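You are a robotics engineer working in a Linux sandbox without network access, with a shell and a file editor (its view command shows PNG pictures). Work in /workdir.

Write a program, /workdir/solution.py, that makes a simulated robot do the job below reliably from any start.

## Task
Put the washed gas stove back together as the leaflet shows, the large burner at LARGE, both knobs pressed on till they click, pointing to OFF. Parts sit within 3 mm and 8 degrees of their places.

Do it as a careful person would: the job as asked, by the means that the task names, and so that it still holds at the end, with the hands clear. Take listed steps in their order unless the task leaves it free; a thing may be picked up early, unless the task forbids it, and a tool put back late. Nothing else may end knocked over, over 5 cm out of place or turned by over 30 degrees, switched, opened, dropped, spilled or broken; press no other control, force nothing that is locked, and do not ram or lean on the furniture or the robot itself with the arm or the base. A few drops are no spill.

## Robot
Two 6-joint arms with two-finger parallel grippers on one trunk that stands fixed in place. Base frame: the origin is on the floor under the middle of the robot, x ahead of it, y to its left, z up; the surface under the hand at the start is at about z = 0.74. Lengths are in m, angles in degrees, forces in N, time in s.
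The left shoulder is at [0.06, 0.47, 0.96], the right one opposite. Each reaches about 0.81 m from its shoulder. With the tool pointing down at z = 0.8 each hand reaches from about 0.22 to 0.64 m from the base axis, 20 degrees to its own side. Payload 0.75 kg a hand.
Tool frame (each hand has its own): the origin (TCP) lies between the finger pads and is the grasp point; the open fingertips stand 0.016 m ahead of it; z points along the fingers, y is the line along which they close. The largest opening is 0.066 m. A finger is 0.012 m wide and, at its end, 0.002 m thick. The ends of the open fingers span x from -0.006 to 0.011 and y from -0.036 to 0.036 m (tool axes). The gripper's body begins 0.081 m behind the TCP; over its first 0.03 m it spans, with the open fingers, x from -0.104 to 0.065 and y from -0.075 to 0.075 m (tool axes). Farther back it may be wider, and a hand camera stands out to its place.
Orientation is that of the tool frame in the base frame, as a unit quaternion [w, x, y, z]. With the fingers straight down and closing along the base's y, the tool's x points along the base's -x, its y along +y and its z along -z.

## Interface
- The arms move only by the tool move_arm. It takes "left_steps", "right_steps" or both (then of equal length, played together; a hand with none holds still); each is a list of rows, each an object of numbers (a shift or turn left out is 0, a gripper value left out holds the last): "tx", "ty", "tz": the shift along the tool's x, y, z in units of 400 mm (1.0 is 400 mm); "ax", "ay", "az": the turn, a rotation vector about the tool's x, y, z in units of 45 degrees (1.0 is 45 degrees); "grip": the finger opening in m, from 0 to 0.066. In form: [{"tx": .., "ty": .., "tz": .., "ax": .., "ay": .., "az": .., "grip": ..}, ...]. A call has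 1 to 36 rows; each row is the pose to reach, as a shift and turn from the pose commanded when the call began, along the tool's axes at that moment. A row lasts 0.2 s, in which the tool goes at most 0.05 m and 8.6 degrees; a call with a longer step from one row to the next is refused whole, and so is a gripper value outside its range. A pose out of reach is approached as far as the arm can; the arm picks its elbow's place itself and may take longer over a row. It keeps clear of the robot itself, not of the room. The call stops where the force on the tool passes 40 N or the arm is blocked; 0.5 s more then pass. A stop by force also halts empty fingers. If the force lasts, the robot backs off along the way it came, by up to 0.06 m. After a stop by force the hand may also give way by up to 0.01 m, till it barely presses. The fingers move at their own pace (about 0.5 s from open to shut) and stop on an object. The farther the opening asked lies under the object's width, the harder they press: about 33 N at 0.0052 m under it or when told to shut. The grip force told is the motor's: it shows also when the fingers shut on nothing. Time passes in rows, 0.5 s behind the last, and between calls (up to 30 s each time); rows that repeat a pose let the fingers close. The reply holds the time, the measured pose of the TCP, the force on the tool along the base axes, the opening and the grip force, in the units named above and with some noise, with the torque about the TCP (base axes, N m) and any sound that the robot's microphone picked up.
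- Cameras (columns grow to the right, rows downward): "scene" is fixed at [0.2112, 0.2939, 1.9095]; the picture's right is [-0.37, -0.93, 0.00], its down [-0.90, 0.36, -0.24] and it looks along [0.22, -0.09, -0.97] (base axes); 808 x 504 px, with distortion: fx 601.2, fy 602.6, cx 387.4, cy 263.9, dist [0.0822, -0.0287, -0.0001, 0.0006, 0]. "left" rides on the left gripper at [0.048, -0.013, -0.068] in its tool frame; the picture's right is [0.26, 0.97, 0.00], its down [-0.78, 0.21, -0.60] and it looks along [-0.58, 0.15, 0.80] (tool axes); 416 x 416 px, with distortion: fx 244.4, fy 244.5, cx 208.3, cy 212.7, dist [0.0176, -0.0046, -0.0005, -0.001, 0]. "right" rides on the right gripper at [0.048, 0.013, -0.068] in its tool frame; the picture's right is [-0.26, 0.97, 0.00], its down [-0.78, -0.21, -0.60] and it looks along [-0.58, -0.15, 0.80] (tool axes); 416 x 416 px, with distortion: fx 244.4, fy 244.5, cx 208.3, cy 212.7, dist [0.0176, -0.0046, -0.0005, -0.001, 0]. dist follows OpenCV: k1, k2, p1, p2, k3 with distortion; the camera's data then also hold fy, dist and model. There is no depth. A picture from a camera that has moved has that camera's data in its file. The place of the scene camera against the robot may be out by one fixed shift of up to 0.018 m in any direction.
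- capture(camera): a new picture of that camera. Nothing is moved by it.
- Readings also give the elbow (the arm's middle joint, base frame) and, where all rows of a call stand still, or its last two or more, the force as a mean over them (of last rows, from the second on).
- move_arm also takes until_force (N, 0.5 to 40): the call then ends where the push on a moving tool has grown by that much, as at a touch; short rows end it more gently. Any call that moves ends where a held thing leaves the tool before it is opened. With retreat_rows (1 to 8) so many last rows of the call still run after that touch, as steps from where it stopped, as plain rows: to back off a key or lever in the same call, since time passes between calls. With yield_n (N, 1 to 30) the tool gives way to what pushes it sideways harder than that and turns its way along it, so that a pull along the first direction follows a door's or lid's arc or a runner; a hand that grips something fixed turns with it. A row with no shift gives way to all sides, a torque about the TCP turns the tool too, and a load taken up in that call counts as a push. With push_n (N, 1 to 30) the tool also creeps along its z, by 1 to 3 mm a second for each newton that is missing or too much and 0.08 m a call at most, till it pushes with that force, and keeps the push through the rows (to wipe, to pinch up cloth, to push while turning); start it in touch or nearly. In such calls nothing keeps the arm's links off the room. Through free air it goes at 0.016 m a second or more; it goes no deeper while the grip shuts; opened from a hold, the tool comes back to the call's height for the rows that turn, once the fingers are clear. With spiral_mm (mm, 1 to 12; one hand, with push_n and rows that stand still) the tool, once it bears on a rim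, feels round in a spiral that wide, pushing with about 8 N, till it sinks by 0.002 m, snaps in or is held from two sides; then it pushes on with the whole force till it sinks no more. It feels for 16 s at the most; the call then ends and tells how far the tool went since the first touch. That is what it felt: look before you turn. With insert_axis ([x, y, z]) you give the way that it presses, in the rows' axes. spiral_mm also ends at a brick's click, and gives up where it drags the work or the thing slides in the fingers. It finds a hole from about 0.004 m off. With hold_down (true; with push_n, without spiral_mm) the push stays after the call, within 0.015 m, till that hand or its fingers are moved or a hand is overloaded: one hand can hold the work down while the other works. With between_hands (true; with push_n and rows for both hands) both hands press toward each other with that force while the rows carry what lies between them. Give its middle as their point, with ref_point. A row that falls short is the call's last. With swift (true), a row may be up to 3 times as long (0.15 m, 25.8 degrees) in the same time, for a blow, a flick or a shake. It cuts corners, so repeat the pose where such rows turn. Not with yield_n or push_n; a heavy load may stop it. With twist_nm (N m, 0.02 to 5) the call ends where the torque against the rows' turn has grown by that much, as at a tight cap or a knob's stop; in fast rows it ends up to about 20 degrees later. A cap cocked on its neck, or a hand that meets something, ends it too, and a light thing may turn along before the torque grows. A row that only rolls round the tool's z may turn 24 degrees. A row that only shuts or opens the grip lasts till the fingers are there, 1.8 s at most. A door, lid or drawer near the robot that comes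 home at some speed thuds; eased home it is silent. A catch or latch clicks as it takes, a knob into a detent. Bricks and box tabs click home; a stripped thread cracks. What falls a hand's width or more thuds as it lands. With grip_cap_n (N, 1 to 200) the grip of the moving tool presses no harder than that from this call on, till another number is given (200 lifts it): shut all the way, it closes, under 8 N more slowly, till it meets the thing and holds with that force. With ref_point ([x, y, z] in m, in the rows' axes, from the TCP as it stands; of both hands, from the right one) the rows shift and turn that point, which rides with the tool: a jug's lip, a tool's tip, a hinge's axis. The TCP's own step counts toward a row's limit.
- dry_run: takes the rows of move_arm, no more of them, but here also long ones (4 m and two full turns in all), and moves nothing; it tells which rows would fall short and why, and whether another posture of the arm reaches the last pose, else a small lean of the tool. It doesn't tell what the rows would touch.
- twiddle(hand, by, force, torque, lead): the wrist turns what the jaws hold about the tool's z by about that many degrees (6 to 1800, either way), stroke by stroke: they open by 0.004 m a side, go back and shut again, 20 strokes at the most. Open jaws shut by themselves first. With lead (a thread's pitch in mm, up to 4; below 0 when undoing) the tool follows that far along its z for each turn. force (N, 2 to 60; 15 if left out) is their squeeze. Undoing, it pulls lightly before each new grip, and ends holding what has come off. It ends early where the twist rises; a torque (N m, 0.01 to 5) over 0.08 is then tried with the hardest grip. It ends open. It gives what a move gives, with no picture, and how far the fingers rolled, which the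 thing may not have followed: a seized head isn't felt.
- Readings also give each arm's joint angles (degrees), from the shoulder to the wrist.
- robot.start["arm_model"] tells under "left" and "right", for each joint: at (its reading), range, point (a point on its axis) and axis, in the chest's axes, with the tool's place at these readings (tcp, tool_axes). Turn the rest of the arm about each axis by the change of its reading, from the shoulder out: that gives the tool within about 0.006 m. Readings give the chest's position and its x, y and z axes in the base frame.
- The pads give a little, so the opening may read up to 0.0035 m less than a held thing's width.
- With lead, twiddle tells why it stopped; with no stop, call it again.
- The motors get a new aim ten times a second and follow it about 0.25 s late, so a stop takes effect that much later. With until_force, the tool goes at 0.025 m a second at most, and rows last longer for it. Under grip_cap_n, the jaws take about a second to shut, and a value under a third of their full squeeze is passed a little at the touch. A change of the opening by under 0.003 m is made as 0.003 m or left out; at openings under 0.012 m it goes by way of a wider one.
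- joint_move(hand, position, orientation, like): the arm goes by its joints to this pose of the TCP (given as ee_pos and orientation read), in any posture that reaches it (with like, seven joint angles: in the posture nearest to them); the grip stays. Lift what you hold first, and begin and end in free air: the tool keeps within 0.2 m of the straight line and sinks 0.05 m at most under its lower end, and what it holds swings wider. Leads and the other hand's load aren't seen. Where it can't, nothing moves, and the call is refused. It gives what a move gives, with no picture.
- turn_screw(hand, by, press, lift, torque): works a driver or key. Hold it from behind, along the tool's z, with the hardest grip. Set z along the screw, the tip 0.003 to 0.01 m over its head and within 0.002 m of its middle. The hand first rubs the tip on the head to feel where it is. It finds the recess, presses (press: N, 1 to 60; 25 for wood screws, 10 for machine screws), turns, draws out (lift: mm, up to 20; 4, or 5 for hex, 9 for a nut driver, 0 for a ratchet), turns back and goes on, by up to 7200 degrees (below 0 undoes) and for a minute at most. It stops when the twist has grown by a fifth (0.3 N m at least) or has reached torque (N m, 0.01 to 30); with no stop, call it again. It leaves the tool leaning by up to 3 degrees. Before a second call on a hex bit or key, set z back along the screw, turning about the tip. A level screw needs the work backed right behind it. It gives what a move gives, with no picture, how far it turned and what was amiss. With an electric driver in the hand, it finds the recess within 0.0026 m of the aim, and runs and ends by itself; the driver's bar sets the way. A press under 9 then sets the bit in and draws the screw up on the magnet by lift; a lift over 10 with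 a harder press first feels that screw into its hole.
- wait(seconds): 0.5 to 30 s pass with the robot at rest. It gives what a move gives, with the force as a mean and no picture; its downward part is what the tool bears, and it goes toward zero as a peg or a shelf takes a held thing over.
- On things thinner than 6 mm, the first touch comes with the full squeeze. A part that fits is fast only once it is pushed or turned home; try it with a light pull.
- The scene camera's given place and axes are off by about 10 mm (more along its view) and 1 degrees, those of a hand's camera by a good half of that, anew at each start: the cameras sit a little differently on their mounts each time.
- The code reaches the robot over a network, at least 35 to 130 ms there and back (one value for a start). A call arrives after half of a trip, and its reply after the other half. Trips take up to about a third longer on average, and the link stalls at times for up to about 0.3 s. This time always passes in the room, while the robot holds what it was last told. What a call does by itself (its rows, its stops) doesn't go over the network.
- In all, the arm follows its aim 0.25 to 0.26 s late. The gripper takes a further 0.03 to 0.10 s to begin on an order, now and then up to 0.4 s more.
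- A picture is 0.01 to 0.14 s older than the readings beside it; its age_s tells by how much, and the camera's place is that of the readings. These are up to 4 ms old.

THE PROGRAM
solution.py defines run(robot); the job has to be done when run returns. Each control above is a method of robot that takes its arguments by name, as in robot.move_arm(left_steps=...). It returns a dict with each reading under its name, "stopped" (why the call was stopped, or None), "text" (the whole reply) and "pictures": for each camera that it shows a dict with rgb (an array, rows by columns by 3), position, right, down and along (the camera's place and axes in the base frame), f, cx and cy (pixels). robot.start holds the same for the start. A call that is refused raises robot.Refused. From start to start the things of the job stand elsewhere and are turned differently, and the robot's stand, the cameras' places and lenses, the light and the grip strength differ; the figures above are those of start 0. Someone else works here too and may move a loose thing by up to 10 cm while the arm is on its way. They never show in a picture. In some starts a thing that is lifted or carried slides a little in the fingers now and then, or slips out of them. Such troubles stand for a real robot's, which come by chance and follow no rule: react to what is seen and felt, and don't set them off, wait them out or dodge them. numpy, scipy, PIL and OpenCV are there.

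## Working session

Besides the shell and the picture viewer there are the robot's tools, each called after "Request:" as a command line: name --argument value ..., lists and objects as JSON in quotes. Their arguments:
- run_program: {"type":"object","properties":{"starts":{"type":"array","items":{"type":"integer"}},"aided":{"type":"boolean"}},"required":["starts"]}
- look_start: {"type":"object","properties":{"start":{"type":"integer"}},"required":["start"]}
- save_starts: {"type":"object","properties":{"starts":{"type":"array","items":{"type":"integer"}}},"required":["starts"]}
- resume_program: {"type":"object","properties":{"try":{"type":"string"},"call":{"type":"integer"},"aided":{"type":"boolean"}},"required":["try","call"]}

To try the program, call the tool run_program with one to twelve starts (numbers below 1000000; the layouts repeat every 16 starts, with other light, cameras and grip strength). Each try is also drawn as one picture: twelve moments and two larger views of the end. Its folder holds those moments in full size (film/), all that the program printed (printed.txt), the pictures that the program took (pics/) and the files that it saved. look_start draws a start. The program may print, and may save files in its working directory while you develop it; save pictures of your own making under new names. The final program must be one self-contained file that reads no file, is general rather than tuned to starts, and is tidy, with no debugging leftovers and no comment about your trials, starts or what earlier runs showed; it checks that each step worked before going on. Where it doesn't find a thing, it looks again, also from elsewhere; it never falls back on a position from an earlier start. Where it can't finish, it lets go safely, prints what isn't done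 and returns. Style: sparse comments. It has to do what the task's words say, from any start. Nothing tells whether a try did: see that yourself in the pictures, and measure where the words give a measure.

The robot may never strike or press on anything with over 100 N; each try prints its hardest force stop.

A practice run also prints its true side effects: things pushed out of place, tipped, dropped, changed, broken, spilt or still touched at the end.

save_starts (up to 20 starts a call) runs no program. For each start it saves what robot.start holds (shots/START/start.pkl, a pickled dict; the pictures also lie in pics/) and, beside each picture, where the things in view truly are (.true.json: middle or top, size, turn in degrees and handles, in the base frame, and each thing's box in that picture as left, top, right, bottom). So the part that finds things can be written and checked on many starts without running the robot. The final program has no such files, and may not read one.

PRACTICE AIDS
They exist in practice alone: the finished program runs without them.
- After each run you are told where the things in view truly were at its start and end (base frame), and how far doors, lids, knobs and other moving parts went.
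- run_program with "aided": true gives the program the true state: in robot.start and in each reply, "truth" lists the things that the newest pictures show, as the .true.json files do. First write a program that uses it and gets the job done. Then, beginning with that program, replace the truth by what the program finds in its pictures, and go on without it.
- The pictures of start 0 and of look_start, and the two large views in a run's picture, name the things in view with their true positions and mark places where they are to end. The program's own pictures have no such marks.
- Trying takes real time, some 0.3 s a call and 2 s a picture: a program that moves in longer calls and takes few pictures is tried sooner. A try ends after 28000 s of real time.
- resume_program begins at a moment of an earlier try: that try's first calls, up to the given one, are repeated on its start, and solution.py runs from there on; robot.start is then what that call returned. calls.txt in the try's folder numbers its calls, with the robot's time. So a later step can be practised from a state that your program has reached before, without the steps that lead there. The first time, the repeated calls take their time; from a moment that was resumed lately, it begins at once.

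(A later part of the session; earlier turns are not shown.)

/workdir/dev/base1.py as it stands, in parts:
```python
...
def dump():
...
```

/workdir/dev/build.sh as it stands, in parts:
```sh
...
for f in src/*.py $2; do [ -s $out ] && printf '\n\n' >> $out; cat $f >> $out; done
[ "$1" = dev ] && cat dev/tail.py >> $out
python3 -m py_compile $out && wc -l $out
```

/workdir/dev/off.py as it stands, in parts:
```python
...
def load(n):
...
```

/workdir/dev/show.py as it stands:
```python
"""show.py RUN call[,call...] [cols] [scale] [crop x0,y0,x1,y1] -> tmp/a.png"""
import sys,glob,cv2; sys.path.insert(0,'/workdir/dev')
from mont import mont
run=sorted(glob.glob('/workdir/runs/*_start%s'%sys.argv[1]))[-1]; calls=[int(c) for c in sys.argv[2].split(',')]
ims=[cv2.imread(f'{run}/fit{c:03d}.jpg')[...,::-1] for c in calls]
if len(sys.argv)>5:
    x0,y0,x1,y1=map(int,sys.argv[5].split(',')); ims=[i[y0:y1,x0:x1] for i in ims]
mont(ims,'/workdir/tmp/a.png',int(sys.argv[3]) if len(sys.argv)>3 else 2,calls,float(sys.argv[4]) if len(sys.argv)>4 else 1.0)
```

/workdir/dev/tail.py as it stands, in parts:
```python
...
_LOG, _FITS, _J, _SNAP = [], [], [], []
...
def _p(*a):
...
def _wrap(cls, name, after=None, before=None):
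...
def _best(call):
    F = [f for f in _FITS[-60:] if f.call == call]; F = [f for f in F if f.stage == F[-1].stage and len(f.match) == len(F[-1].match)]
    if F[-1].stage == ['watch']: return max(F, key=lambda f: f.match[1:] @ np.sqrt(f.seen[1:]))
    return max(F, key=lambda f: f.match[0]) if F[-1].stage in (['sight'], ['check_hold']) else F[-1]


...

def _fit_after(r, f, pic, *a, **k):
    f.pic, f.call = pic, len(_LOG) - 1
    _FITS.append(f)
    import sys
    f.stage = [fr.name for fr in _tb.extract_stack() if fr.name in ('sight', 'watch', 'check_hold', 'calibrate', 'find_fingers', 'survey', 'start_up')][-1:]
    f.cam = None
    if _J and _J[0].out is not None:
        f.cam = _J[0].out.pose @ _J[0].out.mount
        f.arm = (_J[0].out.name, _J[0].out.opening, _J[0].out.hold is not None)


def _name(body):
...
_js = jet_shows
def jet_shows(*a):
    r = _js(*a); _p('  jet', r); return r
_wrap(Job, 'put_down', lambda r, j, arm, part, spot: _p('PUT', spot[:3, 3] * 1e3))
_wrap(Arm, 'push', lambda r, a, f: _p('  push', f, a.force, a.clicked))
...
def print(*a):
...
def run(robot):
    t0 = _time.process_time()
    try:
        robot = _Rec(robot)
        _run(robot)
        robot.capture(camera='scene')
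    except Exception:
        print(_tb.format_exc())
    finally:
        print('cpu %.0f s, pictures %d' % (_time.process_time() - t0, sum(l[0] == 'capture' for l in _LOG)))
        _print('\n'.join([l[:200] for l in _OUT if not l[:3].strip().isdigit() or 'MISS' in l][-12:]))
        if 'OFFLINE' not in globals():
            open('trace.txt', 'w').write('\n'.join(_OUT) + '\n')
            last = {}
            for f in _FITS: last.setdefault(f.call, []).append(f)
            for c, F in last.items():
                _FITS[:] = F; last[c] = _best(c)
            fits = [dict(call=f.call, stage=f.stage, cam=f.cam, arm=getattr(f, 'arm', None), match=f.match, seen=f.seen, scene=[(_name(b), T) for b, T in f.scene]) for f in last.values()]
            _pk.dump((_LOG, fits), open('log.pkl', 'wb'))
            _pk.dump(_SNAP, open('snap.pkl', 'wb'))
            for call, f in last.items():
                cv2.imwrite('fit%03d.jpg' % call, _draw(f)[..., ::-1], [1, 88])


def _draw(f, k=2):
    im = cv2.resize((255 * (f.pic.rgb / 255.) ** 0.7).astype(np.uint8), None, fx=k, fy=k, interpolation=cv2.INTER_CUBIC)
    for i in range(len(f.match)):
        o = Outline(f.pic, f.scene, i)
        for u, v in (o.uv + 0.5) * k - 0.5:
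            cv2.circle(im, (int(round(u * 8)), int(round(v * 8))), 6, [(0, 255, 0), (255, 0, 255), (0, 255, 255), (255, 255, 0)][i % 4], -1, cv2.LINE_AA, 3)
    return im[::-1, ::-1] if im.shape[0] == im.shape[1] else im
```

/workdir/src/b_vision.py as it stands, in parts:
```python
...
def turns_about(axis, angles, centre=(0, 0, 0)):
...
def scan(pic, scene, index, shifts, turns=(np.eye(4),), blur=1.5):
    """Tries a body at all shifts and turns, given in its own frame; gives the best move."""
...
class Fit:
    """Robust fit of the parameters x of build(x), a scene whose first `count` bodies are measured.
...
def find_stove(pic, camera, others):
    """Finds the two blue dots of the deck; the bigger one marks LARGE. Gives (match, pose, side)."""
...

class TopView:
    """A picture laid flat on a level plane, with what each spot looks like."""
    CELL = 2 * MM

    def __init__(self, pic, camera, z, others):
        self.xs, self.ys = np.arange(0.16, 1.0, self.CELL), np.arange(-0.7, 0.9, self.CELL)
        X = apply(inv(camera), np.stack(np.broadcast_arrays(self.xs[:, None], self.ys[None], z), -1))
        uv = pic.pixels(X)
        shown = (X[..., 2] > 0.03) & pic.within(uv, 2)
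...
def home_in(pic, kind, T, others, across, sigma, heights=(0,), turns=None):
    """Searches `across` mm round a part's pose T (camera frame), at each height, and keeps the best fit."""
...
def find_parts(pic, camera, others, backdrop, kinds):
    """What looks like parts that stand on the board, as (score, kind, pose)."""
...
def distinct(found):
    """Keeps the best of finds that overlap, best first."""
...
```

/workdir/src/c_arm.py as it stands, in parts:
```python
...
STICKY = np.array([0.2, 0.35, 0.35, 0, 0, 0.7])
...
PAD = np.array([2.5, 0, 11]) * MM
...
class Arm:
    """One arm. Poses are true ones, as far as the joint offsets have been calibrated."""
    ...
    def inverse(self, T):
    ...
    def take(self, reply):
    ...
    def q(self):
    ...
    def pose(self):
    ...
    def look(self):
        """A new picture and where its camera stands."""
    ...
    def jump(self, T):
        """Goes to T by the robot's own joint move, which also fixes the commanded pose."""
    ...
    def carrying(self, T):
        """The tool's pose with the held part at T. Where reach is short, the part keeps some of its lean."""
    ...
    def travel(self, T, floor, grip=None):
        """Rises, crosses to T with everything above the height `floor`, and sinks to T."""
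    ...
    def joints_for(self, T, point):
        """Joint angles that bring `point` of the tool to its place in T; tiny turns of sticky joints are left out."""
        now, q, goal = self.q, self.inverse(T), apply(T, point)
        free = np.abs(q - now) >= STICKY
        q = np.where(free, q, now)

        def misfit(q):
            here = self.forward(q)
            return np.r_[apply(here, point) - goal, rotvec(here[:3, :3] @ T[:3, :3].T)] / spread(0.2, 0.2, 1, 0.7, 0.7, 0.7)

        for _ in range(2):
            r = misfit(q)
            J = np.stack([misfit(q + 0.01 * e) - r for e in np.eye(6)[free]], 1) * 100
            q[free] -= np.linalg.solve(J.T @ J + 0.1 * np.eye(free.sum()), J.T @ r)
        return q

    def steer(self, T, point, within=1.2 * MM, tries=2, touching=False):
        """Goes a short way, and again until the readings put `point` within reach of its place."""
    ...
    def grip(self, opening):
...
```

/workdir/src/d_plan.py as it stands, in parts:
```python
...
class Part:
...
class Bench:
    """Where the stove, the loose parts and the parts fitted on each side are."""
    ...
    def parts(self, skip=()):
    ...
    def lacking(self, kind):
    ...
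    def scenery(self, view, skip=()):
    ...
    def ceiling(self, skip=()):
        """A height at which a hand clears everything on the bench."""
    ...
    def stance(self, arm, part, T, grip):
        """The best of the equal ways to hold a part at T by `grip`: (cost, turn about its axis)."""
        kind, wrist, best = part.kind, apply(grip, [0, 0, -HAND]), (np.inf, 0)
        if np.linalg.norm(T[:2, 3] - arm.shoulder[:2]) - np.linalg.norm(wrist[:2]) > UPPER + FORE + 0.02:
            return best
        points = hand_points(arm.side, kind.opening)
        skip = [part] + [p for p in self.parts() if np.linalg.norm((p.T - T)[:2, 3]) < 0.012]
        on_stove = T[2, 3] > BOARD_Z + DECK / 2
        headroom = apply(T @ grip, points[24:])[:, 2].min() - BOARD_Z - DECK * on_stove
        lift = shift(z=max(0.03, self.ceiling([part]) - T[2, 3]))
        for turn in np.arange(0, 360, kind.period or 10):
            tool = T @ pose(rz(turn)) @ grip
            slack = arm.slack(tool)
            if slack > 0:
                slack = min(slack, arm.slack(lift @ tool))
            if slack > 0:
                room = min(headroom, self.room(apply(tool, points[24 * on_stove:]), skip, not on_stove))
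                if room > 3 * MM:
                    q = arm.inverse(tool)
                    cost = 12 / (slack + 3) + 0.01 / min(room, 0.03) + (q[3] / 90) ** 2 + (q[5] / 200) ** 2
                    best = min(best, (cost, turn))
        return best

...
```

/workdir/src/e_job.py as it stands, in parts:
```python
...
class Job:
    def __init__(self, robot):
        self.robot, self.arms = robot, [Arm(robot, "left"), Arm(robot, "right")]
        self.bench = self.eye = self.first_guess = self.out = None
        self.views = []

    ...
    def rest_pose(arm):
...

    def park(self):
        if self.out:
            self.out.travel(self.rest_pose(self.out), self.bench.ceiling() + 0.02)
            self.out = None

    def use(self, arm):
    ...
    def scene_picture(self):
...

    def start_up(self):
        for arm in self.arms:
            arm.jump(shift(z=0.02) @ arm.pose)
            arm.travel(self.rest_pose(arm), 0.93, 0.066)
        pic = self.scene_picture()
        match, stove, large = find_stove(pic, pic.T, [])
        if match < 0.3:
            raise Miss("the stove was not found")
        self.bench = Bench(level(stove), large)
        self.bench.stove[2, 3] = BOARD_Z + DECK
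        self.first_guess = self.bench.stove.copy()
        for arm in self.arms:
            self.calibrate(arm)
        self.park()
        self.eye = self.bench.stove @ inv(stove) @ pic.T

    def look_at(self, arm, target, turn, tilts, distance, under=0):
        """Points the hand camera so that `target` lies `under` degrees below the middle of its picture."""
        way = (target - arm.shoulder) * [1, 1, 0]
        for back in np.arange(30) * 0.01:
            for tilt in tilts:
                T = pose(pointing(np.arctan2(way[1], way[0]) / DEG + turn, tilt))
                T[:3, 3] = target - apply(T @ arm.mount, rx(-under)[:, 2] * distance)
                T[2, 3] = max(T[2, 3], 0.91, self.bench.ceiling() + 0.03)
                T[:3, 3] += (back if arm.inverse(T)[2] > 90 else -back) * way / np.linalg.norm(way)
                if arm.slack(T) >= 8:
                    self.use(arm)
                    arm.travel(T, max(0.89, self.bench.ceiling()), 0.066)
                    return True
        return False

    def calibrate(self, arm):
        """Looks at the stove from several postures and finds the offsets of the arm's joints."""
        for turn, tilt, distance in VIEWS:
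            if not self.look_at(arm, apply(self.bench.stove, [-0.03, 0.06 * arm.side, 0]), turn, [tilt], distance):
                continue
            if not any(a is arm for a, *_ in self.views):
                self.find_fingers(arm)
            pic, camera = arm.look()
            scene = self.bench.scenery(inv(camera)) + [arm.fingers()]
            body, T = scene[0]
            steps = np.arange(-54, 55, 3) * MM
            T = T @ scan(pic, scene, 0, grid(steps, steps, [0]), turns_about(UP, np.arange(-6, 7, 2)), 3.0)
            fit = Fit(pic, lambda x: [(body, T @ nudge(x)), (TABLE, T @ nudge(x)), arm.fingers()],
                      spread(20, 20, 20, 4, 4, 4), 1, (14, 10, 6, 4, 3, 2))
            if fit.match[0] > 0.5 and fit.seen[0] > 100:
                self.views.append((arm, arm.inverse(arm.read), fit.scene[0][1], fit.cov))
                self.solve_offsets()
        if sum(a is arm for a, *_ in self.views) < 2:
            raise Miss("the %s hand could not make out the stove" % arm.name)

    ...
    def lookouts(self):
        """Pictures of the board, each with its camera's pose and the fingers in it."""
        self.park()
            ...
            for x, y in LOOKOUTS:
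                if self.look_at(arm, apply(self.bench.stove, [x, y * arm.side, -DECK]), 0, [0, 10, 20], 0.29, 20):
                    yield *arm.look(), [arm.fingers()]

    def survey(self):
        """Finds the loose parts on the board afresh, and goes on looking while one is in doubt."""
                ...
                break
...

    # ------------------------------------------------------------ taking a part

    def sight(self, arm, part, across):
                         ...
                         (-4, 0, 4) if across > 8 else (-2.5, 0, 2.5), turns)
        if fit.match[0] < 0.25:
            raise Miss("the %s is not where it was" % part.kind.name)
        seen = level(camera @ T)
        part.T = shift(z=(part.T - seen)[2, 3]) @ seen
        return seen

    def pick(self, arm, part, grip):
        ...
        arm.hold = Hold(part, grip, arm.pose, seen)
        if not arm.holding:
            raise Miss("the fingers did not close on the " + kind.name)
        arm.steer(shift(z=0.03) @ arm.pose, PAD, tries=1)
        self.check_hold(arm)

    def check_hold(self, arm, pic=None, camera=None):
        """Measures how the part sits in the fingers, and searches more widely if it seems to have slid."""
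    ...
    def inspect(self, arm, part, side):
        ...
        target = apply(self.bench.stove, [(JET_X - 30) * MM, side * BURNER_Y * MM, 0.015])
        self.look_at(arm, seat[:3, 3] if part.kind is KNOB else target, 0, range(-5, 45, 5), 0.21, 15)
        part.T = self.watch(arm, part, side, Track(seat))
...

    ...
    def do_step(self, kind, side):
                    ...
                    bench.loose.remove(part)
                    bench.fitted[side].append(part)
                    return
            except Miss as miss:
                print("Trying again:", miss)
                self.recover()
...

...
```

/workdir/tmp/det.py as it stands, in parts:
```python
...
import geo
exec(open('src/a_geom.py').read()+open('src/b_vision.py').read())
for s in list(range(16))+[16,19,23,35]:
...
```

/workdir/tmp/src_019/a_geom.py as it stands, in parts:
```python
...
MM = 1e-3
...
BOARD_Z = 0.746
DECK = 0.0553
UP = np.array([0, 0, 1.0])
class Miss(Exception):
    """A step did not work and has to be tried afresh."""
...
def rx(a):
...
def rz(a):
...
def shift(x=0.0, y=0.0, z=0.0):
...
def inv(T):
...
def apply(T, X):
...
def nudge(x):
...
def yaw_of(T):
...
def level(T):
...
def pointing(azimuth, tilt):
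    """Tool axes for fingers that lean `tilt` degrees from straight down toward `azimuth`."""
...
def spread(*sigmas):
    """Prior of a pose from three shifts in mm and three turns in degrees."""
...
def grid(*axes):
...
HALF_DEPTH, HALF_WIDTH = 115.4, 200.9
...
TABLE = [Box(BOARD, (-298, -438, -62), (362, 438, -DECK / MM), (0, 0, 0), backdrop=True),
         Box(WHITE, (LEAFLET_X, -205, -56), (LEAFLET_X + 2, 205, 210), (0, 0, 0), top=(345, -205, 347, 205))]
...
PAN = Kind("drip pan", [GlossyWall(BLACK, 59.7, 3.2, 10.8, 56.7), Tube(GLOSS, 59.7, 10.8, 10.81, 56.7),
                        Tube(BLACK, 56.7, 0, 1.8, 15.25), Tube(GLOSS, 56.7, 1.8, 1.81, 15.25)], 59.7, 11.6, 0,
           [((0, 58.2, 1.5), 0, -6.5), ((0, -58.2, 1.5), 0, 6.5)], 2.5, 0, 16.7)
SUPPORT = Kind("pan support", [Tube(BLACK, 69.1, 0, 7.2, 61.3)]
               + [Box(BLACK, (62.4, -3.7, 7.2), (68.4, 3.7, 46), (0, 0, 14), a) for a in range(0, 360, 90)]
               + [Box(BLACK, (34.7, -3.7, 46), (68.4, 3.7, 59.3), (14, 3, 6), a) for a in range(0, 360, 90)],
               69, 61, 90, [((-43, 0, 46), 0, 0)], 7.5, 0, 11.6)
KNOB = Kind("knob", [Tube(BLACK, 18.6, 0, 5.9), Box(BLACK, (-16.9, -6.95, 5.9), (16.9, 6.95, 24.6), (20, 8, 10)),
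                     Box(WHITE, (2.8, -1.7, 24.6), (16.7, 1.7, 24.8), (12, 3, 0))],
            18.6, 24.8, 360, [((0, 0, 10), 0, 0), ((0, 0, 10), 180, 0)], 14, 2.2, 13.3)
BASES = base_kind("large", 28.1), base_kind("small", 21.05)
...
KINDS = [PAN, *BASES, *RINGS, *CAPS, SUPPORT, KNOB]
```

View /workdir/tmp/a.png

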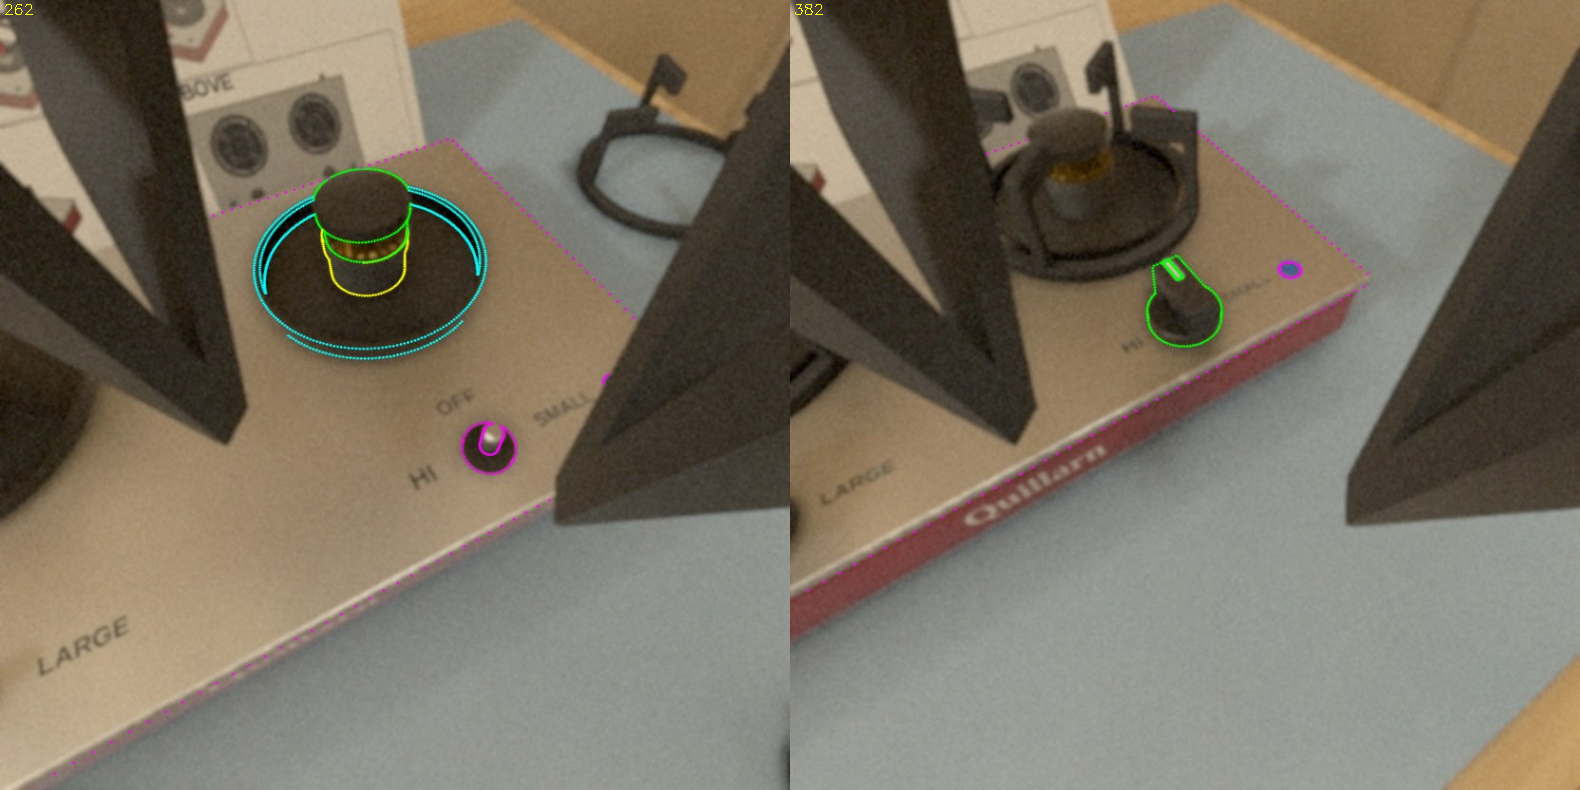

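```bash
cd /workdir && python3 - <<'EOF'
import sys; sys.path.insert(0,'/workdir/dev')
from off import *
L,F=load('21_147'); side='left'
class Rb: start=L[0][2]
arm=Arm(Rb,side); last=None
for i in list(range(441,460))+list(range(468,480)):
    n,kw,r=L[i]
    if n=='capture': print(i,'capture'); continue
    arm.take(r); T=arm.read; q=arm.inverse(T); p=apply(T,PAD)*1e3
    if last is not None: print(i,len(kw.get(side+'_steps',[])),'q',q.round(1),'dq',(q-last[0]).round(2),'dp',(p-last[1]).round(1),'F',arm.force)
    last=q,p
EOF
sed -n '/^466 PICK/,$p' runs/021_start147/trace.txt | head -8 | cut -c1-120; python3 dev/show.py 147 447,459 2 0.6
```

```text
442 4 q [-50.2  39.6  89.8  44.1  28.7 -76.7] dq [ 0.01 -0.04  0.05 -1.37  0.74 -0.1 ] dp [-2.1  2.6 -1.7] F [-0.3  0.4 -0.6]
443 capture
444 7 q [-50.4  42.4  89.5  49.   26.7 -81.2] dq [-0.17  2.81 -0.34  4.88 -2.06 -4.5 ] dp [  1.4  -2.8 -20.1] F [ 1.1 -1.5  0.2]
445 4 q [-50.4  42.3  89.5  47.4  27.3 -81.1] dq [-0.02 -0.09  0.09 -1.65  0.61  0.1 ] dp [-2.5  2.2 -1.5] F [-1.4  0.  -0.3]
446 4 q [-50.4  42.4  89.4  48.4  27.5 -81.4] dq [-0.06  0.06 -0.11  1.    0.2  -0.34] dp [1.4 0.1 0.8] F [0.2 0.2 0. ]
447 capture
448 4 q [-50.4  42.3  89.4  48.5  27.7 -81.6] dq [ 0.02 -0.06 -0.03  0.14  0.18 -0.15] dp [0.6 0.5 0.8] F [-1.1  0.6 -0.4]
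449 4 q [-50.4  42.3  89.3  47.8  27.3 -81.5] dq [ 0.    0.   -0.09 -0.68 -0.37  0.12] dp [-0.7 -1.8 -0. ] F [-0.7 -0.1 -0.2]
450 4 q [-50.4  42.3  89.1  47.3  28.  -81. ] dq [-0.01 -0.   -0.26 -0.48  0.69  0.41] dp [0.4 1.1 0.7] F [-1.4  2.2 -0.6]
451 capture
452 4 q [-50.4  42.3  89.2  48.1  28.  -81.6] dq [-0.01 -0.05  0.09  0.74  0.03 -0.52] dp [0.8 0.4 0.7] F [-0.2 -0.4 -0.3]
453 4 q [-50.5  42.3  89.   47.   28.3 -81.3] dq [-0.02  0.02 -0.19 -1.1   0.25  0.3 ] dp [-1.  -0.2 -0.3] F [-0.6  0.5 -0.5]
454 4 q [-50.4  42.3  89.4  49.2  27.3 -81.3] dq [ 0.03 -0.03  0.39  2.25 -0.96 -0.06] dp [ 1.8 -1.1  0.7] F [-0.3 -0.2 -0.7]
455 capture
456 4 q [-50.4  42.3  89.2  47.5  28.4 -80.9] dq [ 0.   -0.01 -0.18 -1.78  1.05  0.4 ] dp [-1.6  2.7 -1.1] F [-1.   1.2 -0.3]
457 4 q [-50.4  42.2  89.3  47.7  28.2 -81.2] dq [-0.   -0.04  0.08  0.26 -0.14 -0.27] dp [ 0.1 -0.2  0.3] F [-0.6 -0.5 -0.8]
458 4 q [-50.4  42.2  89.2  47.6  28.3 -81.2] dq [-0.02  0.02 -0.08 -0.07  0.09 -0.04] dp [ 0.1 -0.2  0.2] F [-0.2 -0.4 -0.3]
459 capture
468 10 q [-49.3  34.3  90.6  37.9  29.9 -65.6] dq [ 1.14 -7.91  1.39 -9.76  1.58 15.6 ] dp [ 1.6  1.3 59.6] F [ 0.4 -0.2 -0.6]
469 capture
470 10 q [-50.4  39.7  89.7  45.1  28.6 -77. ] dq [ -1.13   5.41  -0.88   7.21  -1.34 -11.42] dp [ -2.2  -4.1 -40.4] F [ 0.   0.3 -0.3]
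471 4 q [-50.4  39.7  89.8  45.1  29.3 -77.1] dq [ 0.03 -0.04  0.09  0.01  0.69 -0.03] dp [-0.1  3.  -0.5] F [-0.7  0.1 -0.5]
472 capture
473 7 q [-50.4  42.6  89.4  48.7  26.8 -81. ] dq [ 0.05  2.91 -0.37  3.57 -2.51 -3.95] dp [  0.9  -3.  -21.9] F [ 1.1 -1.2 -0.6]
474 4 q [-50.4  42.6  89.3  48.   27.8 -81. ] dq [-0.05 -0.01 -0.07 -0.69  1.01  0.  ] dp [-0.8  2.9 -0.6] F [-0.2 -0.1  0.2]
475 capture
476 3 q [-50.4  42.6  89.3  47.3  27.7 -80.8] dq [ 0.01 -0.03 -0.06 -0.65 -0.03  0.2 ] dp [-0.5 -0.5  0.1] F [-0.7  0.  -0.5]
477 9 q [-50.4  39.3  88.3  42.4  30.4 -75.2] dq [-0.   -3.32 -0.95 -4.97  2.7   5.62] dp [ 2.8 -3.8 31.8] F [ 0.8 -1.3  0.2]
478 capture
479 28 q [-46.8  56.   39.7  26.7  61.4 -56.6] dq [  3.64  16.79 -48.64 -15.67  30.93  18.59] dp [ 97.3 -34.5  75.5] F [-2.4  2.1 -0.5]
466 PICK knob left tilt 35 t=1164
469   sight [ 0.   0.  -0.5] z -0.5 pad [ 1.9  2.4 81.4] m 0.90/115
472   sight [0. 0. 0.] z 0.0 pad [-0.4  1.1 40.5] m 0.80/150
475   sight [0.  0.  0.1] z 0.1 pad [-0.5  0.9 18. ] m 0.68/136
478   hold [-0.7  0.2  0.5 -0.4 -0.8  0.5] lean 1.2 w 14.3 m 0.84
480   watch [-0.4 -0.3 50.1] lean 0.3 yaw -0.2 err [-1.   0.2 -0.6] [0.1 0.1 0.2] m 0.78/81 0.87/107 F [-2.4, 2.1, -0.5]
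482   watch [-0.7 -1.1 29.6] lean 0.3 yaw -0.3 err [-0.9  0.6 -0.2] [0.  0.2 0.4] m 0.74/96 0.85/127 F [2.3, -2.1, -0.5]
485   watch [ 2.2 -1.1 19.1] lean 0.8 yaw 0.1 err [-1.2  0.2 -0.3] [0.1 0.1 0.3] m 0.69/104 0.74/107 F [1.8, -1.4, 0.0] 
```

View /workdir/tmp/a.png

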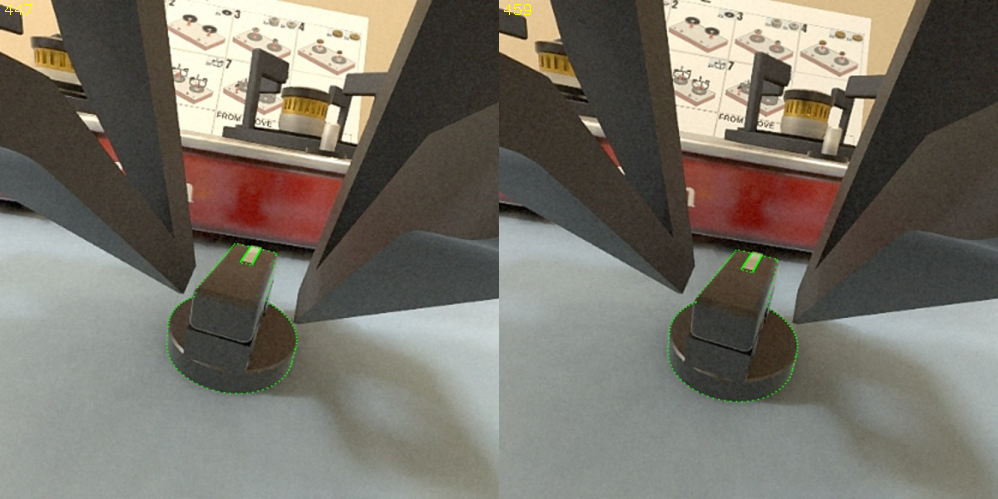

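```bash
cd /workdir && rm -rf runs/0[01][0-6]_* runs/021_start145 runs/021_start155 && python3 - <<'EOF'
def sub(path, old, new, count=1):
    s=open(path).read()
    assert old in s, (path, old[:60])
    open(path,'w').write(s.replace(old,new,count))
def cut(path,a,b,new):
    s=open(path).read(); i=s.index(a); j=s.index(b,i) if b else len(s)
    open(path,'w').write(s[:i]+new+s[j:])
A='src/c_arm.py'; J='src/e_job.py'; V='src/b_vision.py'; P='src/d_plan.py'
sub(A,'''        free = np.abs(q - now) >= STICKY
''','''        free = np.abs(q - now) >= STICKY
        free[1] |= abs(goal - apply(self.pose, point))[2] > 1.8 * MM
''')
sub(V,'''class TopView:''','''def fit_stove(pic, body, T, others, across):
    """Searches `across` mm round the stove's pose T (camera frame) and fits it there."""
    steps = np.arange(-across, across + 1, 3) * MM
    scene = [(body, T), (TABLE, T)] + others
    T = T @ scan(pic, scene, 0, grid(steps, steps, [0]), turns_about(UP, np.arange(-6, 7, 2)), 3.0)
    return Fit(pic, lambda x: [(body, T @ nudge(x)), (TABLE, T @ nudge(x))] + others,
               spread(20, 20, 20, 4, 4, 4), 1, (14, 10, 6, 4, 3, 2))


class TopView:''')
sub(V,'''def jet_shows(''','''def home_in_askew(pic, kind, T, others, across):
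    """Like home_in, for a part that may lean on something."""
    leans = [np.eye(4)] + [turn for a in range(0, 360, 60) for turn in turns_about(rz(a)[0], [14])]
    yaws = turns_about(UP, np.arange(0, kind.period or 1, 15 if kind is SUPPORT else 30))
    return home_in(pic, kind, shift() @ T @ shift(z=4 * MM), others, across, spread(5, 5, 4, 6, 6, 12), (-4, 4),
                   [lean @ yaw for lean in leans for yaw in yaws])


def upright(kind, T):
    """The level pose of a part that has its middle where it is in T."""
    middle = UP * kind.height / 2
    return pose(rz(yaw_of(T)), apply(T, middle) - middle)


def jet_shows(''')
sub(V,"shift() @ T @ shift(z=4 * MM)","T @ shift(z=4 * MM)")

sub(P,'''        skip = [part] + [p for p in self.parts() if np.linalg.norm((p.T - T)[:2, 3]) < 0.012]
        on_stove = T[2, 3] > BOARD_Z + DECK / 2
''','''        skip = [part] + [p for p in self.parts() if np.linalg.norm((p.T - T)[:2, 3]) < (0.06 if p.kind is PAN else 0.012)]
        on_stove = T[2, 3] > BOARD_Z + DECK / 2
        seated = on_stove and min(np.linalg.norm((self.seat(kind, s) - T)[:2, 3]) for s in (1, -1)) < 0.012
''')
sub(P,"points[24 * on_stove:]","points[24 * seated:]")

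sub(J,'''self.bench = self.eye = self.first_guess = self.out = None''','''self.bench = self.eye = self.first_guess = self.out = self.last_held = None''')
cut(J,'    def start_up(self):','    def look_at(','''    def stove_lookouts(self):
        """Pictures that may show the stove, each with its camera's pose and the fingers in it."""
        pic = self.scene_picture()
        yield pic, pic.T, []
        for arm in self.arms:
            for azimuth in np.multiply((25, 45, 10), -arm.side):
                arm.travel(pose(pointing(azimuth, 10), arm.shoulder + rz(azimuth) @ [0.28, 0, 0.12]), 0.93)
                self.out = arm
                yield *arm.look(), [arm.fingers()]
            arm.travel(self.rest_pose(arm), 0.93)

    def start_up(self):
        for arm in self.arms:
            arm.jump(shift(z=0.02) @ arm.pose)
            arm.travel(self.rest_pose(arm), 0.93, 0.066)
        for view in self.stove_lookouts():
            match, stove, large = find_stove(*view)
            if match > 0.3:
                break
        else:
            raise Miss("the stove was not found")
        self.first_guess = pose(rz(yaw_of(stove)), (*stove[:2, 3], BOARD_Z + DECK))
        self.bench = Bench(self.first_guess, large)
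        for arm in self.arms:
            self.calibrate(arm)
        self.park()
        pic = self.scene_picture()
        fit = fit_stove(pic, self.bench.body, inv(pic.T) @ self.bench.stove, [], 60)
        self.eye = self.bench.stove @ inv(fit.scene[0][1]) if fit.match[0] > 0.3 else pic.T

''')
sub(J,'''    def look_at(self, arm, target, turn, tilts, distance, under=0):
        """Points the hand camera so that `target` lies `under` degrees below the middle of its picture."""''',
'''    def look_at(self, arm, target, distance, turn=0, tilts=range(-5, 45, 5), aside=15):
        """Points the hand camera at `target`, as steeply as it can; `aside` degrees keep it clear of the fingers."""''')
sub(J,"rx(-under)[:, 2]","rx(aside)[:, 2]")
sub(J,"[-0.03, 0.06 * arm.side, 0]), turn, [tilt], distance):","[-0.03, 0.06 * arm.side, 0]), distance, turn, [tilt], 0):")
cut(J,'            scene = self.bench.scenery(inv(camera)) + [arm.fingers()]\n            body, T = scene[0]','            if fit.match[0] > 0.5 and fit.seen','''            fit = fit_stove(pic, self.bench.body, inv(camera) @ self.bench.stove, [arm.fingers()], 54)
''')
sub(J,"-DECK]), 0, [0, 10, 20], 0.29, 20):","-DECK]), 0.29):")
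sub(J,"else target, 0, range(-5, 45, 5), 0.21, 15)","else target, 0.21)")
cut(J,'    def survey(self):','    # ------------------------------------------------------------ taking a part','''    def search_round(self, part):
        """Looks for a part, on the stove too, round the place where it was last held."""
        bench, kind, found = self.bench, part.kind, []
        place = apply(inv(bench.stove), part.T[:3, 3]) * [1, 1, 0]
        target = apply(bench.stove, place)
        arm = min(self.arms, key=lambda a: np.linalg.norm(a.shoulder - target))
        if self.look_at(arm, target, 0.25):
            pic, camera = arm.look()
            others = bench.scenery(inv(camera)) + [arm.fingers()]
            starts = [bench.seat(kind, 1 if place[1] > 0 else -1)]
            for x, y, _ in place + grid((-0.06, -0.03, 0, 0.03, 0.06), (-0.06, -0.03, 0, 0.03, 0.06), [0]):
                starts.append(bench.stove @ shift(x, y, -DECK * (abs(x) > HALF_DEPTH * MM or abs(y) > HALF_WIDTH * MM)))
            for start in starts:
                T, fit = home_in_askew(pic, kind, inv(camera) @ start, others, 15)
                if fit.match[0] > 0.35 and fit.seen[0] > 40:
                    found.append((fit.match[0] + 0.8, kind, upright(kind, camera @ T)))
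        return [f for f in found if all(np.linalg.norm((f[2] - p.T)[:2, 3]) > 0.02 for p in bench.parts() if p.kind is kind)]

    def survey(self):
        """Finds the loose parts afresh, and goes on looking while one is in doubt."""
        bench, found, trail = self.bench, [], self.last_held
        bench.loose = []
        wanted = {kind: bench.lacking(kind) for kind in KINDS if bench.lacking(kind)}

        def best():
            return [f for kind, count in wanted.items() for f in [f for f in distinct(found) if f[1] is kind][:count]]

        def complete():
            return sum(score > 1.25 for score, _, _ in best()) == sum(wanted.values())

        for pic, camera, fingers in self.lookouts():
            stove, table, *rest = bench.scenery(inv(camera))
            found += find_parts(pic, camera, [stove] + rest + fingers, table, wanted)
            if trail and not complete():
                found, trail = found + self.search_round(trail), None
            if complete():
                break
        bench.loose = [Part(kind, T) for _, kind, T in best()]

''')
sub(J,'''        if fit.match[0] < 0.25:
            raise Miss("the %s is not where it was" % part.kind.name)
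        seen = level(camera @ T)
''','''        if fit.match[0] < 0.25:
            T, fit = home_in_askew(pic, part.kind, inv(camera) @ part.T, others, across)
            if fit.match[0] < 0.4:
                raise Miss("the %s is not where it was" % part.kind.name)
        seen = upright(part.kind, camera @ T)
''')
sub(J,'''        arm.steer(shift(z=0.03) @ arm.pose, PAD, tries=1)
        self.check_hold(arm)
''','''        self.last_held = part
        arm.steer(shift(z=0.03) @ arm.pose, PAD, tries=1)
        self.check_hold(arm)
''')
sub(J,'''        if not arm.holding:
            arm.hold = None
''','''        if not arm.holding:
            if arm.hold:
                arm.hold.part.T, arm.hold = arm.pose @ arm.hold.T, None
''')
sub(J,'''                    bench.fitted[side].append(part)
                    return
''','''                    bench.fitted[side].append(part)
                    self.last_held = None
                    return
''')
sub(J,'''    def park(self):
        if self.out:
            self.out.travel(self.rest_pose(self.out), self.bench.ceiling() + 0.02)
''','''    def park(self):
        if self.out:
            self.out.travel(self.rest_pose(self.out), self.bench.ceiling() + 0.02 if self.bench else 0.93)
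''')
sub(J,'''                arm.travel(pose(pointing(azimuth, 10), arm.shoulder + rz(azimuth) @ [0.28, 0, 0.12]), 0.93)
                self.out = arm
                yield *arm.look(), [arm.fingers()]
            arm.travel(self.rest_pose(arm), 0.93)
''','''                self.use(arm)
                arm.travel(pose(pointing(azimuth, 10), arm.shoulder + rz(azimuth) @ [0.28, 0, 0.12]), 0.93)
                yield *arm.look(), [arm.fingers()]
''')
T='dev/tail.py'
sub(T,"    _FITS.append(f)\n","    _FITS.append(f)\n    if len(_FITS) > 1 and _FITS[-2].call != f.call: _FITS.pop(); _compact(); _FITS.append(f)\n")
sub(T,"def _fit_after(","""_DONE = []


def _compact():
    if _FITS:
        f = _best(_FITS[-1].call)
        if 'OFFLINE' not in globals(): cv2.imwrite('fit%03d.jpg' % f.call, _draw(f)[..., ::-1], [1, 85])
        _DONE.append(dict(call=f.call, stage=f.stage, cam=f.cam, arm=getattr(f, 'arm', None), match=f.match, seen=f.seen, scene=[(_name(b), T) for b, T in f.scene]))
        _FITS.clear()


def _fit_after(""")
cut(T,"            last = {}\n","def _draw(","""            _compact()
            _pk.dump((_LOG, _DONE), open('log.pkl', 'wb'))
            _pk.dump(_SNAP, open('snap.pkl', 'wb'))


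""")
sub(T,"for f in _FITS[-60:] if","for f in _FITS if")
sub(T,"F[-1].stage in (['sight'], ['check_hold'])","F[-1].stage in (['sight'], ['check_hold'], ['search_round'])")
sub(T,"'find_fingers', 'survey', 'start_up')","'find_fingers', 'survey', 'start_up', 'search_round')")
sub(T,"_wrap(Job, 'put_down',","_wrap(Job, 'search_round', lambda r, j, part: _p('SEARCH', part.kind.name, part.T[:3, 3] * 1e3, [(round(s - 0.8, 2), (T[:3, 3] * 1e3).round().tolist()) for s, k, T in distinct(r)]))\n_wrap(Job, 'put_down',")
EOF
cat > tmp/drop.py <<'EOF'
# dev only: blinds the scene camera at first and drops parts over the stove
_rng = []
_fit_part0 = Job.fit_part
_dropped = set()
def _fit_drop(j, arm, part, side):
    if not _rng: _rng.append(np.random.default_rng(int(j.robot.start['pictures']['scene']['rgb'].sum())))
    rng = _rng[0]; kind = part.kind
    if (kind, side) not in _dropped and rng.random() < 0.45:
        _dropped.add((kind, side))
        seat = j.bench.seat(kind, side); turn = pose(rz(j.bench.stance(arm, part, seat, arm.hold.grip)[1]))
        mode = rng.integers(2) if kind not in BASES + (KNOB,) else 0
        if mode: T, h = seat, kind.entry + 0.008
        else: T, h = j.bench.stove @ shift(-0.045 if kind.radius < 0.04 else -0.02, 0.0 if kind.radius < 0.04 else 0.0) @ pose(seat[:3, :3] @ j.bench.stove[:3, :3].T), 0.04
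        arm.travel(arm.carrying(T @ turn @ shift(z=h)), j.bench.ceiling([part]))
        arm.grip(0.066 if kind.width > 0.03 else 0.04)
        print('DROP', kind.name, 'seat' if mode else 'deck')
        raise Miss('dropped')
    return _fit_part0(j, arm, part, side)
Job.fit_part = _fit_drop
_scene0 = Job.scene_picture
_count = [0]
def _blind(j):
    pic = _scene0(j); _count[0] += 1
    if _count[0] in (1, 3): pic.look[:] = 0
    return pic
Job.scene_picture = _blind
EOF
dev/build.sh dev tmp/drop.py
```

```text
1688 solution.py
```

Request:
run_program --starts '[161,171,164,168]' --aided true

```text
start 161: the program ran to its end; ended at 953 s after 246 calls; force stops 0; side effects: none; picture: runs/022_start161/film.png
truly, at the start (base frame, m): table-top gas stove middle [0.582, 0.193, 0.782], turned -90.0 degrees; drip pan middle [0.451, 0.52, 0.752], turned -7.0 degrees; large burner base middle [0.404, 0.028, 0.761], turned -90.0 degrees; large flame ring middle [0.304, 0.239, 0.752], turned -59.0 degrees; large burner cap middle [0.343, 0.398, 0.754], turned -90.0 degrees; pan support middle [0.66, 0.535, 0.776], turned 113.0 degrees; drip pan middle [0.384, -0.136, 0.752], turned 31.0 degrees; small burner base middle [0.408, 0.151, 0.761], turned 48.0 degrees; small flame ring middle [0.395, 0.289, 0.752], turned 154.0 degrees; small burner cap middle [0.302, 0.085, 0.754], turned -179.0 degrees; pan support middle [0.649, -0.14, 0.776], turned -19.0 degrees; stove knob middle [0.309, 0.325, 0.758], turned 164.0 degrees; stove knob middle [0.311, 0.156, 0.758], turned 42.0 degrees; blue work board middle [0.607, 0.193, 0.743], turned -90.0 degrees
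truly, at the end (base frame, m): table-top gas stove middle [0.582, 0.193, 0.782], turned -90.0 degrees; drip pan middle [0.604, 0.293, 0.807], turned 54.0 degrees; large burner base middle [0.404, 0.028, 0.761], turned -90.0 degrees; large flame ring middle [0.304, 0.239, 0.752], turned -59.0 degrees; large burner cap middle [0.343, 0.398, 0.754], turned -90.0 degrees; pan support middle [0.66, 0.535, 0.776], turned 113.0 degrees; drip pan middle [0.619, 0.101, 0.821], turned 60.0 degrees; small burner base middle [0.408, 0.151, 0.761], turned 48.0 degrees; small flame ring middle [0.395, 0.289, 0.752], turned 154.0 degrees; small burner cap middle [0.302, 0.085, 0.754], turned -179.0 degrees; pan support middle [0.649, -0.14, 0.776], turned -19.0 degrees; stove knob middle [0.309, 0.325, 0.758], turned 164.0 degrees; stove knob middle [0.311, 0.156, 0.758], turned 42.0 degrees; tomato carton middle [0.34, 0.761, 0.759], turned -4.0 degrees
DROP drip pan deck
Trying again: dropped
DROP drip pan seat
Trying again: dropped
Trying again: the left arm was stopped: stopped in row 12 (left hand): the held thing left the tool; the commanded pose is now the measured one
Trying again: the drip pan was not found
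Trying again: the drip pan was not found
Giving up: the drip pan was not found. Not fitted: drip pan at SMALL, large burner base at LARGE, small burner base at SMALL, large flame ring at LARGE, small flame ring at SMALL, large burner cap at 
cpu 374 s, pictures 92

start 171: the program ran to its end; ended at 2381 s after 767 calls; force stops 0; side effects: none; picture: runs/022_start171/film.png
truly, at the start (base frame, m): table-top gas stove middle [0.547, 0.205, 0.782], turned -90.0 degrees; drip pan middle [0.405, 0.505, 0.752], turned -90.0 degrees; large burner base middle [0.37, 0.039, 0.761], turned -90.0 degrees; large flame ring middle [0.375, 0.222, 0.752], turned -86.0 degrees; large burner cap middle [0.377, 0.339, 0.754], turned -94.0 degrees; pan support middle [0.608, 0.599, 0.776], turned 89.0 degrees; drip pan middle [0.375, -0.149, 0.752], turned -100.0 degrees; small burner base middle [0.292, 0.492, 0.761], turned 4.0 degrees; small flame ring middle [0.284, 0.218, 0.752], turned -108.0 degrees; small burner cap middle [0.38, -0.035, 0.754], turned 116.0 degrees; pan support middle [0.656, -0.157, 0.776], turned -55.0 degrees; stove knob middle [0.277, 0.409, 0.758], turned -85.0 degrees; stove knob middle [0.304, 0.125, 0.758], turned -147.0 degrees
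truly, at the end (base frame, m): table-top gas stove middle [0.547, 0.205, 0.782], turned -90.0 degrees; drip pan middle [0.569, 0.306, 0.807], turned -82.0 degrees; large burner base middle [0.568, 0.305, 0.819], turned -108.0 degrees; large flame ring middle [0.567, 0.305, 0.834], turned -114.0 degrees; large burner cap middle [0.566, 0.306, 0.842], turned -143.0 degrees; pan support middle [0.608, 0.599, 0.776], turned 89.0 degrees; drip pan middle [0.57, 0.106, 0.807], turned -109.0 degrees; small burner base middle [0.569, 0.106, 0.819], turned 75.0 degrees; small flame ring middle [0.568, 0.105, 0.834], turned 13.0 degrees; small burner cap middle [0.38, -0.035, 0.754], turned 116.0 degrees; pan support middle [0.656, -0.157, 0.776], turned -55.0 degrees; stove knob middle [0.277, 0.409, 0.758], turned -85.0 degrees; stove knob middle [0.304, 0.125, 0.758], turned -147.0 degrees; tomato carton middle [0.34, 0.761, 0.759], turned -4.0 degrees
Trying again: the large burner cap was not found
Trying again: the fingers did not get round the large burner cap
Trying again: the fingers did not get round the large burner cap
Trying again: the fingers did not get round the large burner cap
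Trying again: the large burner cap was not found
Trying again: the fingers did not get round the large burner cap
Trying again: the fingers did not get round the large burner cap
Trying again: the fingers did not get round the large burner cap
Trying again: the fingers did not get round the large burner cap
Trying again: the fingers did not get round the large burner cap
Giving up: the large burner cap could not be fitted. Not fitted: large burner cap at LARGE, small burner cap at SMALL, pan support at LARGE, pan support at SMALL, knob at LARGE, knob at SMALL.
cpu 704 s, pictures 279

start 164: the program ran to its end; ended at 1063 s after 312 calls; force stops 0; side effects: none; picture: runs/022_start164/film.png
truly, at the start (base frame, m): table-top gas stove middle [0.601, 0.018, 0.782], turned -89.0 degrees; drip pan middle [0.395, 0.371, 0.752], turned 29.0 degrees; large burner base middle [0.322, -0.026, 0.761], turned 112.0 degrees; large flame ring middle [0.327, 0.06, 0.752], turned -16.0 degrees; large burner cap middle [0.32, 0.212, 0.754], turned 12.0 degrees; pan support middle [0.655, 0.371, 0.776], turned 48.0 degrees; drip pan middle [0.382, -0.321, 0.752], turned -114.0 degrees; small burner base middle [0.425, 0.017, 0.761], turned -89.0 degrees; small flame ring middle [0.436, -0.084, 0.752], turned -59.0 degrees; small burner cap middle [0.621, -0.25, 0.754], turned 95.0 degrees; pan support middle [0.687, -0.371, 0.776], turned -98.0 degrees; stove knob middle [0.421, 0.154, 0.758], turned 32.0 degrees; stove knob middle [0.357, -0.1, 0.758], turned -69.0 degrees; blue work board middle [0.626, 0.018, 0.743], turned -89.0 degrees
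truly, at the end (base frame, m): table-top gas stove middle [0.601, 0.018, 0.782], turned -89.0 degrees; drip pan middle [0.569, 0.013, 0.807], turned 130.0 degrees; large burner base middle [0.322, -0.026, 0.761], turned 112.0 degrees; large flame ring middle [0.327, 0.06, 0.752], turned -16.0 degrees; large burner cap middle [0.32, 0.212, 0.754], turned 12.0 degrees; pan support middle [0.655, 0.371, 0.776], turned 48.0 degrees; drip pan middle [0.622, 0.118, 0.807], turned -153.0 degrees; small burner base middle [0.425, 0.017, 0.761], turned -89.0 degrees; small flame ring middle [0.436, -0.084, 0.752], turned -59.0 degrees; small burner cap middle [0.621, -0.25, 0.754], turned 95.0 degrees; pan support middle [0.687, -0.371, 0.776], turned -98.0 degrees; stove knob middle [0.421, 0.154, 0.758], turned 32.0 degrees; stove knob middle [0.533, -0.27, 0.758], turned -59.0 degrees; brown carton right bottom flap middle [0.375, 0.852, 0.745], turned to -0.0 degrees (shut 90.0, open 0.0); brown carton back bottom flap middle [0.371, 0.888, 0.752], turned to 0.0 degrees (shut 90.0, open 0.0); tomato carton middle [0.39, 0.561, 0.759], turned -4.0 degrees
truly, parts that move: brown carton right bottom flap turns from 90 (shut) to 0 (open) degrees: -0 at the start, -0 to -0 on the way, -0 at the end; brown carton back bottom flap turns from 90 (shut) to 0 (open) degrees: 0 at the start, 0 to 0 on the way, 0 at the end; brown carton right wall turns from 90 (shut) to 0 (open) degrees: 2 at the start, 2 to 2 on the way, 2 at the end
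DROP drip pan deck
Trying again: dropped
140   MISS sight the drip pan is not where it was m 0.07/463
Trying again: the drip pan is not where it was
Trying again: the drip pan was not found
Trying again: the drip pan was not found
Giving up: the drip pan was not found. Not fitted: drip pan at SMALL, large burner base at LARGE, small burner base at SMALL, large flame ring at LARGE, small flame ring at SMALL, large burner cap at 
cpu 344 s, pictures 107

start 168: the program ran to its end; ended at 1252 s after 492 calls; force stops 0; side effects: none; picture: runs/022_start168/film.png
truly, at the start (base frame, m): table-top gas stove middle [0.565, 0.134, 0.782], turned -90.0 degrees; drip pan middle [0.389, 0.474, 0.752], turned -126.0 degrees; large burner base middle [0.39, 0.227, 0.761], turned 99.0 degrees; large flame ring middle [0.309, 0.211, 0.752], turned -91.0 degrees; large burner cap middle [0.326, 0.339, 0.754], turned -90.0 degrees; pan support middle [0.597, 0.493, 0.776], turned 139.0 degrees; drip pan middle [0.388, -0.213, 0.752], turned 126.0 degrees; small burner base middle [0.394, -0.001, 0.761], turned -30.0 degrees; small flame ring middle [0.386, 0.1, 0.752], turned 93.0 degrees; small burner cap middle [0.287, 0.118, 0.754], turned 134.0 degrees; pan support middle [0.619, -0.233, 0.776], turned 117.0 degrees; stove knob middle [0.297, 0.272, 0.758], turned -88.0 degrees; stove knob middle [0.312, -0.027, 0.758], turned -126.0 degrees; blue work board middle [0.59, 0.134, 0.743], turned -90.0 degrees
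truly, at the end (base frame, m): table-top gas stove middle [0.565, 0.134, 0.782], turned -90.0 degrees; drip pan middle [0.588, 0.234, 0.807], turned 112.0 degrees; large burner base middle [0.588, 0.234, 0.819], turned 69.0 degrees; large flame ring middle [0.587, 0.235, 0.834], turned -171.0 degrees; large burner cap middle [0.588, 0.235, 0.842], turned 30.0 degrees; pan support middle [0.587, 0.234, 0.831], turned 90.0 degrees; drip pan middle [0.587, 0.034, 0.807], turned -134.0 degrees; small burner base middle [0.587, 0.034, 0.819], turned -60.0 degrees; small flame ring middle [0.587, 0.034, 0.834], turned 177.0 degrees; small burner cap middle [0.587, 0.034, 0.842], turned -126.0 degrees; pan support middle [0.586, 0.034, 0.831], turned -180.0 degrees; stove knob middle [0.472, 0.234, 0.817], turned -90.0 degrees; stove knob middle [0.472, 0.034, 0.817], turned -91.0 degrees; tomato carton middle [0.34, 0.711, 0.759], turned -4.0 degrees; brown carton right bottom flap middle [0.325, 1.002, 0.745], turned to -0.0 degrees (shut 90.0, open 0.0)
truly, parts that move: brown carton right bottom flap turns from 90 (shut) to 0 (open) degrees: -0 at the start, -0 to -0 on the way, -0 at the end; brown carton back bottom flap turns from 90 (shut) to 0 (open) degrees: 0 at the start, 0 to 0 on the way, 0 at the end
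208   MISS sight the small flame ring is not where it was m 0.00/155
Trying again: the small flame ring is not where it was
Trying again: the left arm was stopped: stopped in row 8 (left hand): the held thing left the tool; the commanded pose is now the measured one
DROP small flame ring deck
Trying again: dropped
DROP pan support deck
Trying again: dropped
DROP knob deck
Trying again: dropped
cpu 488 s, pictures 167
```

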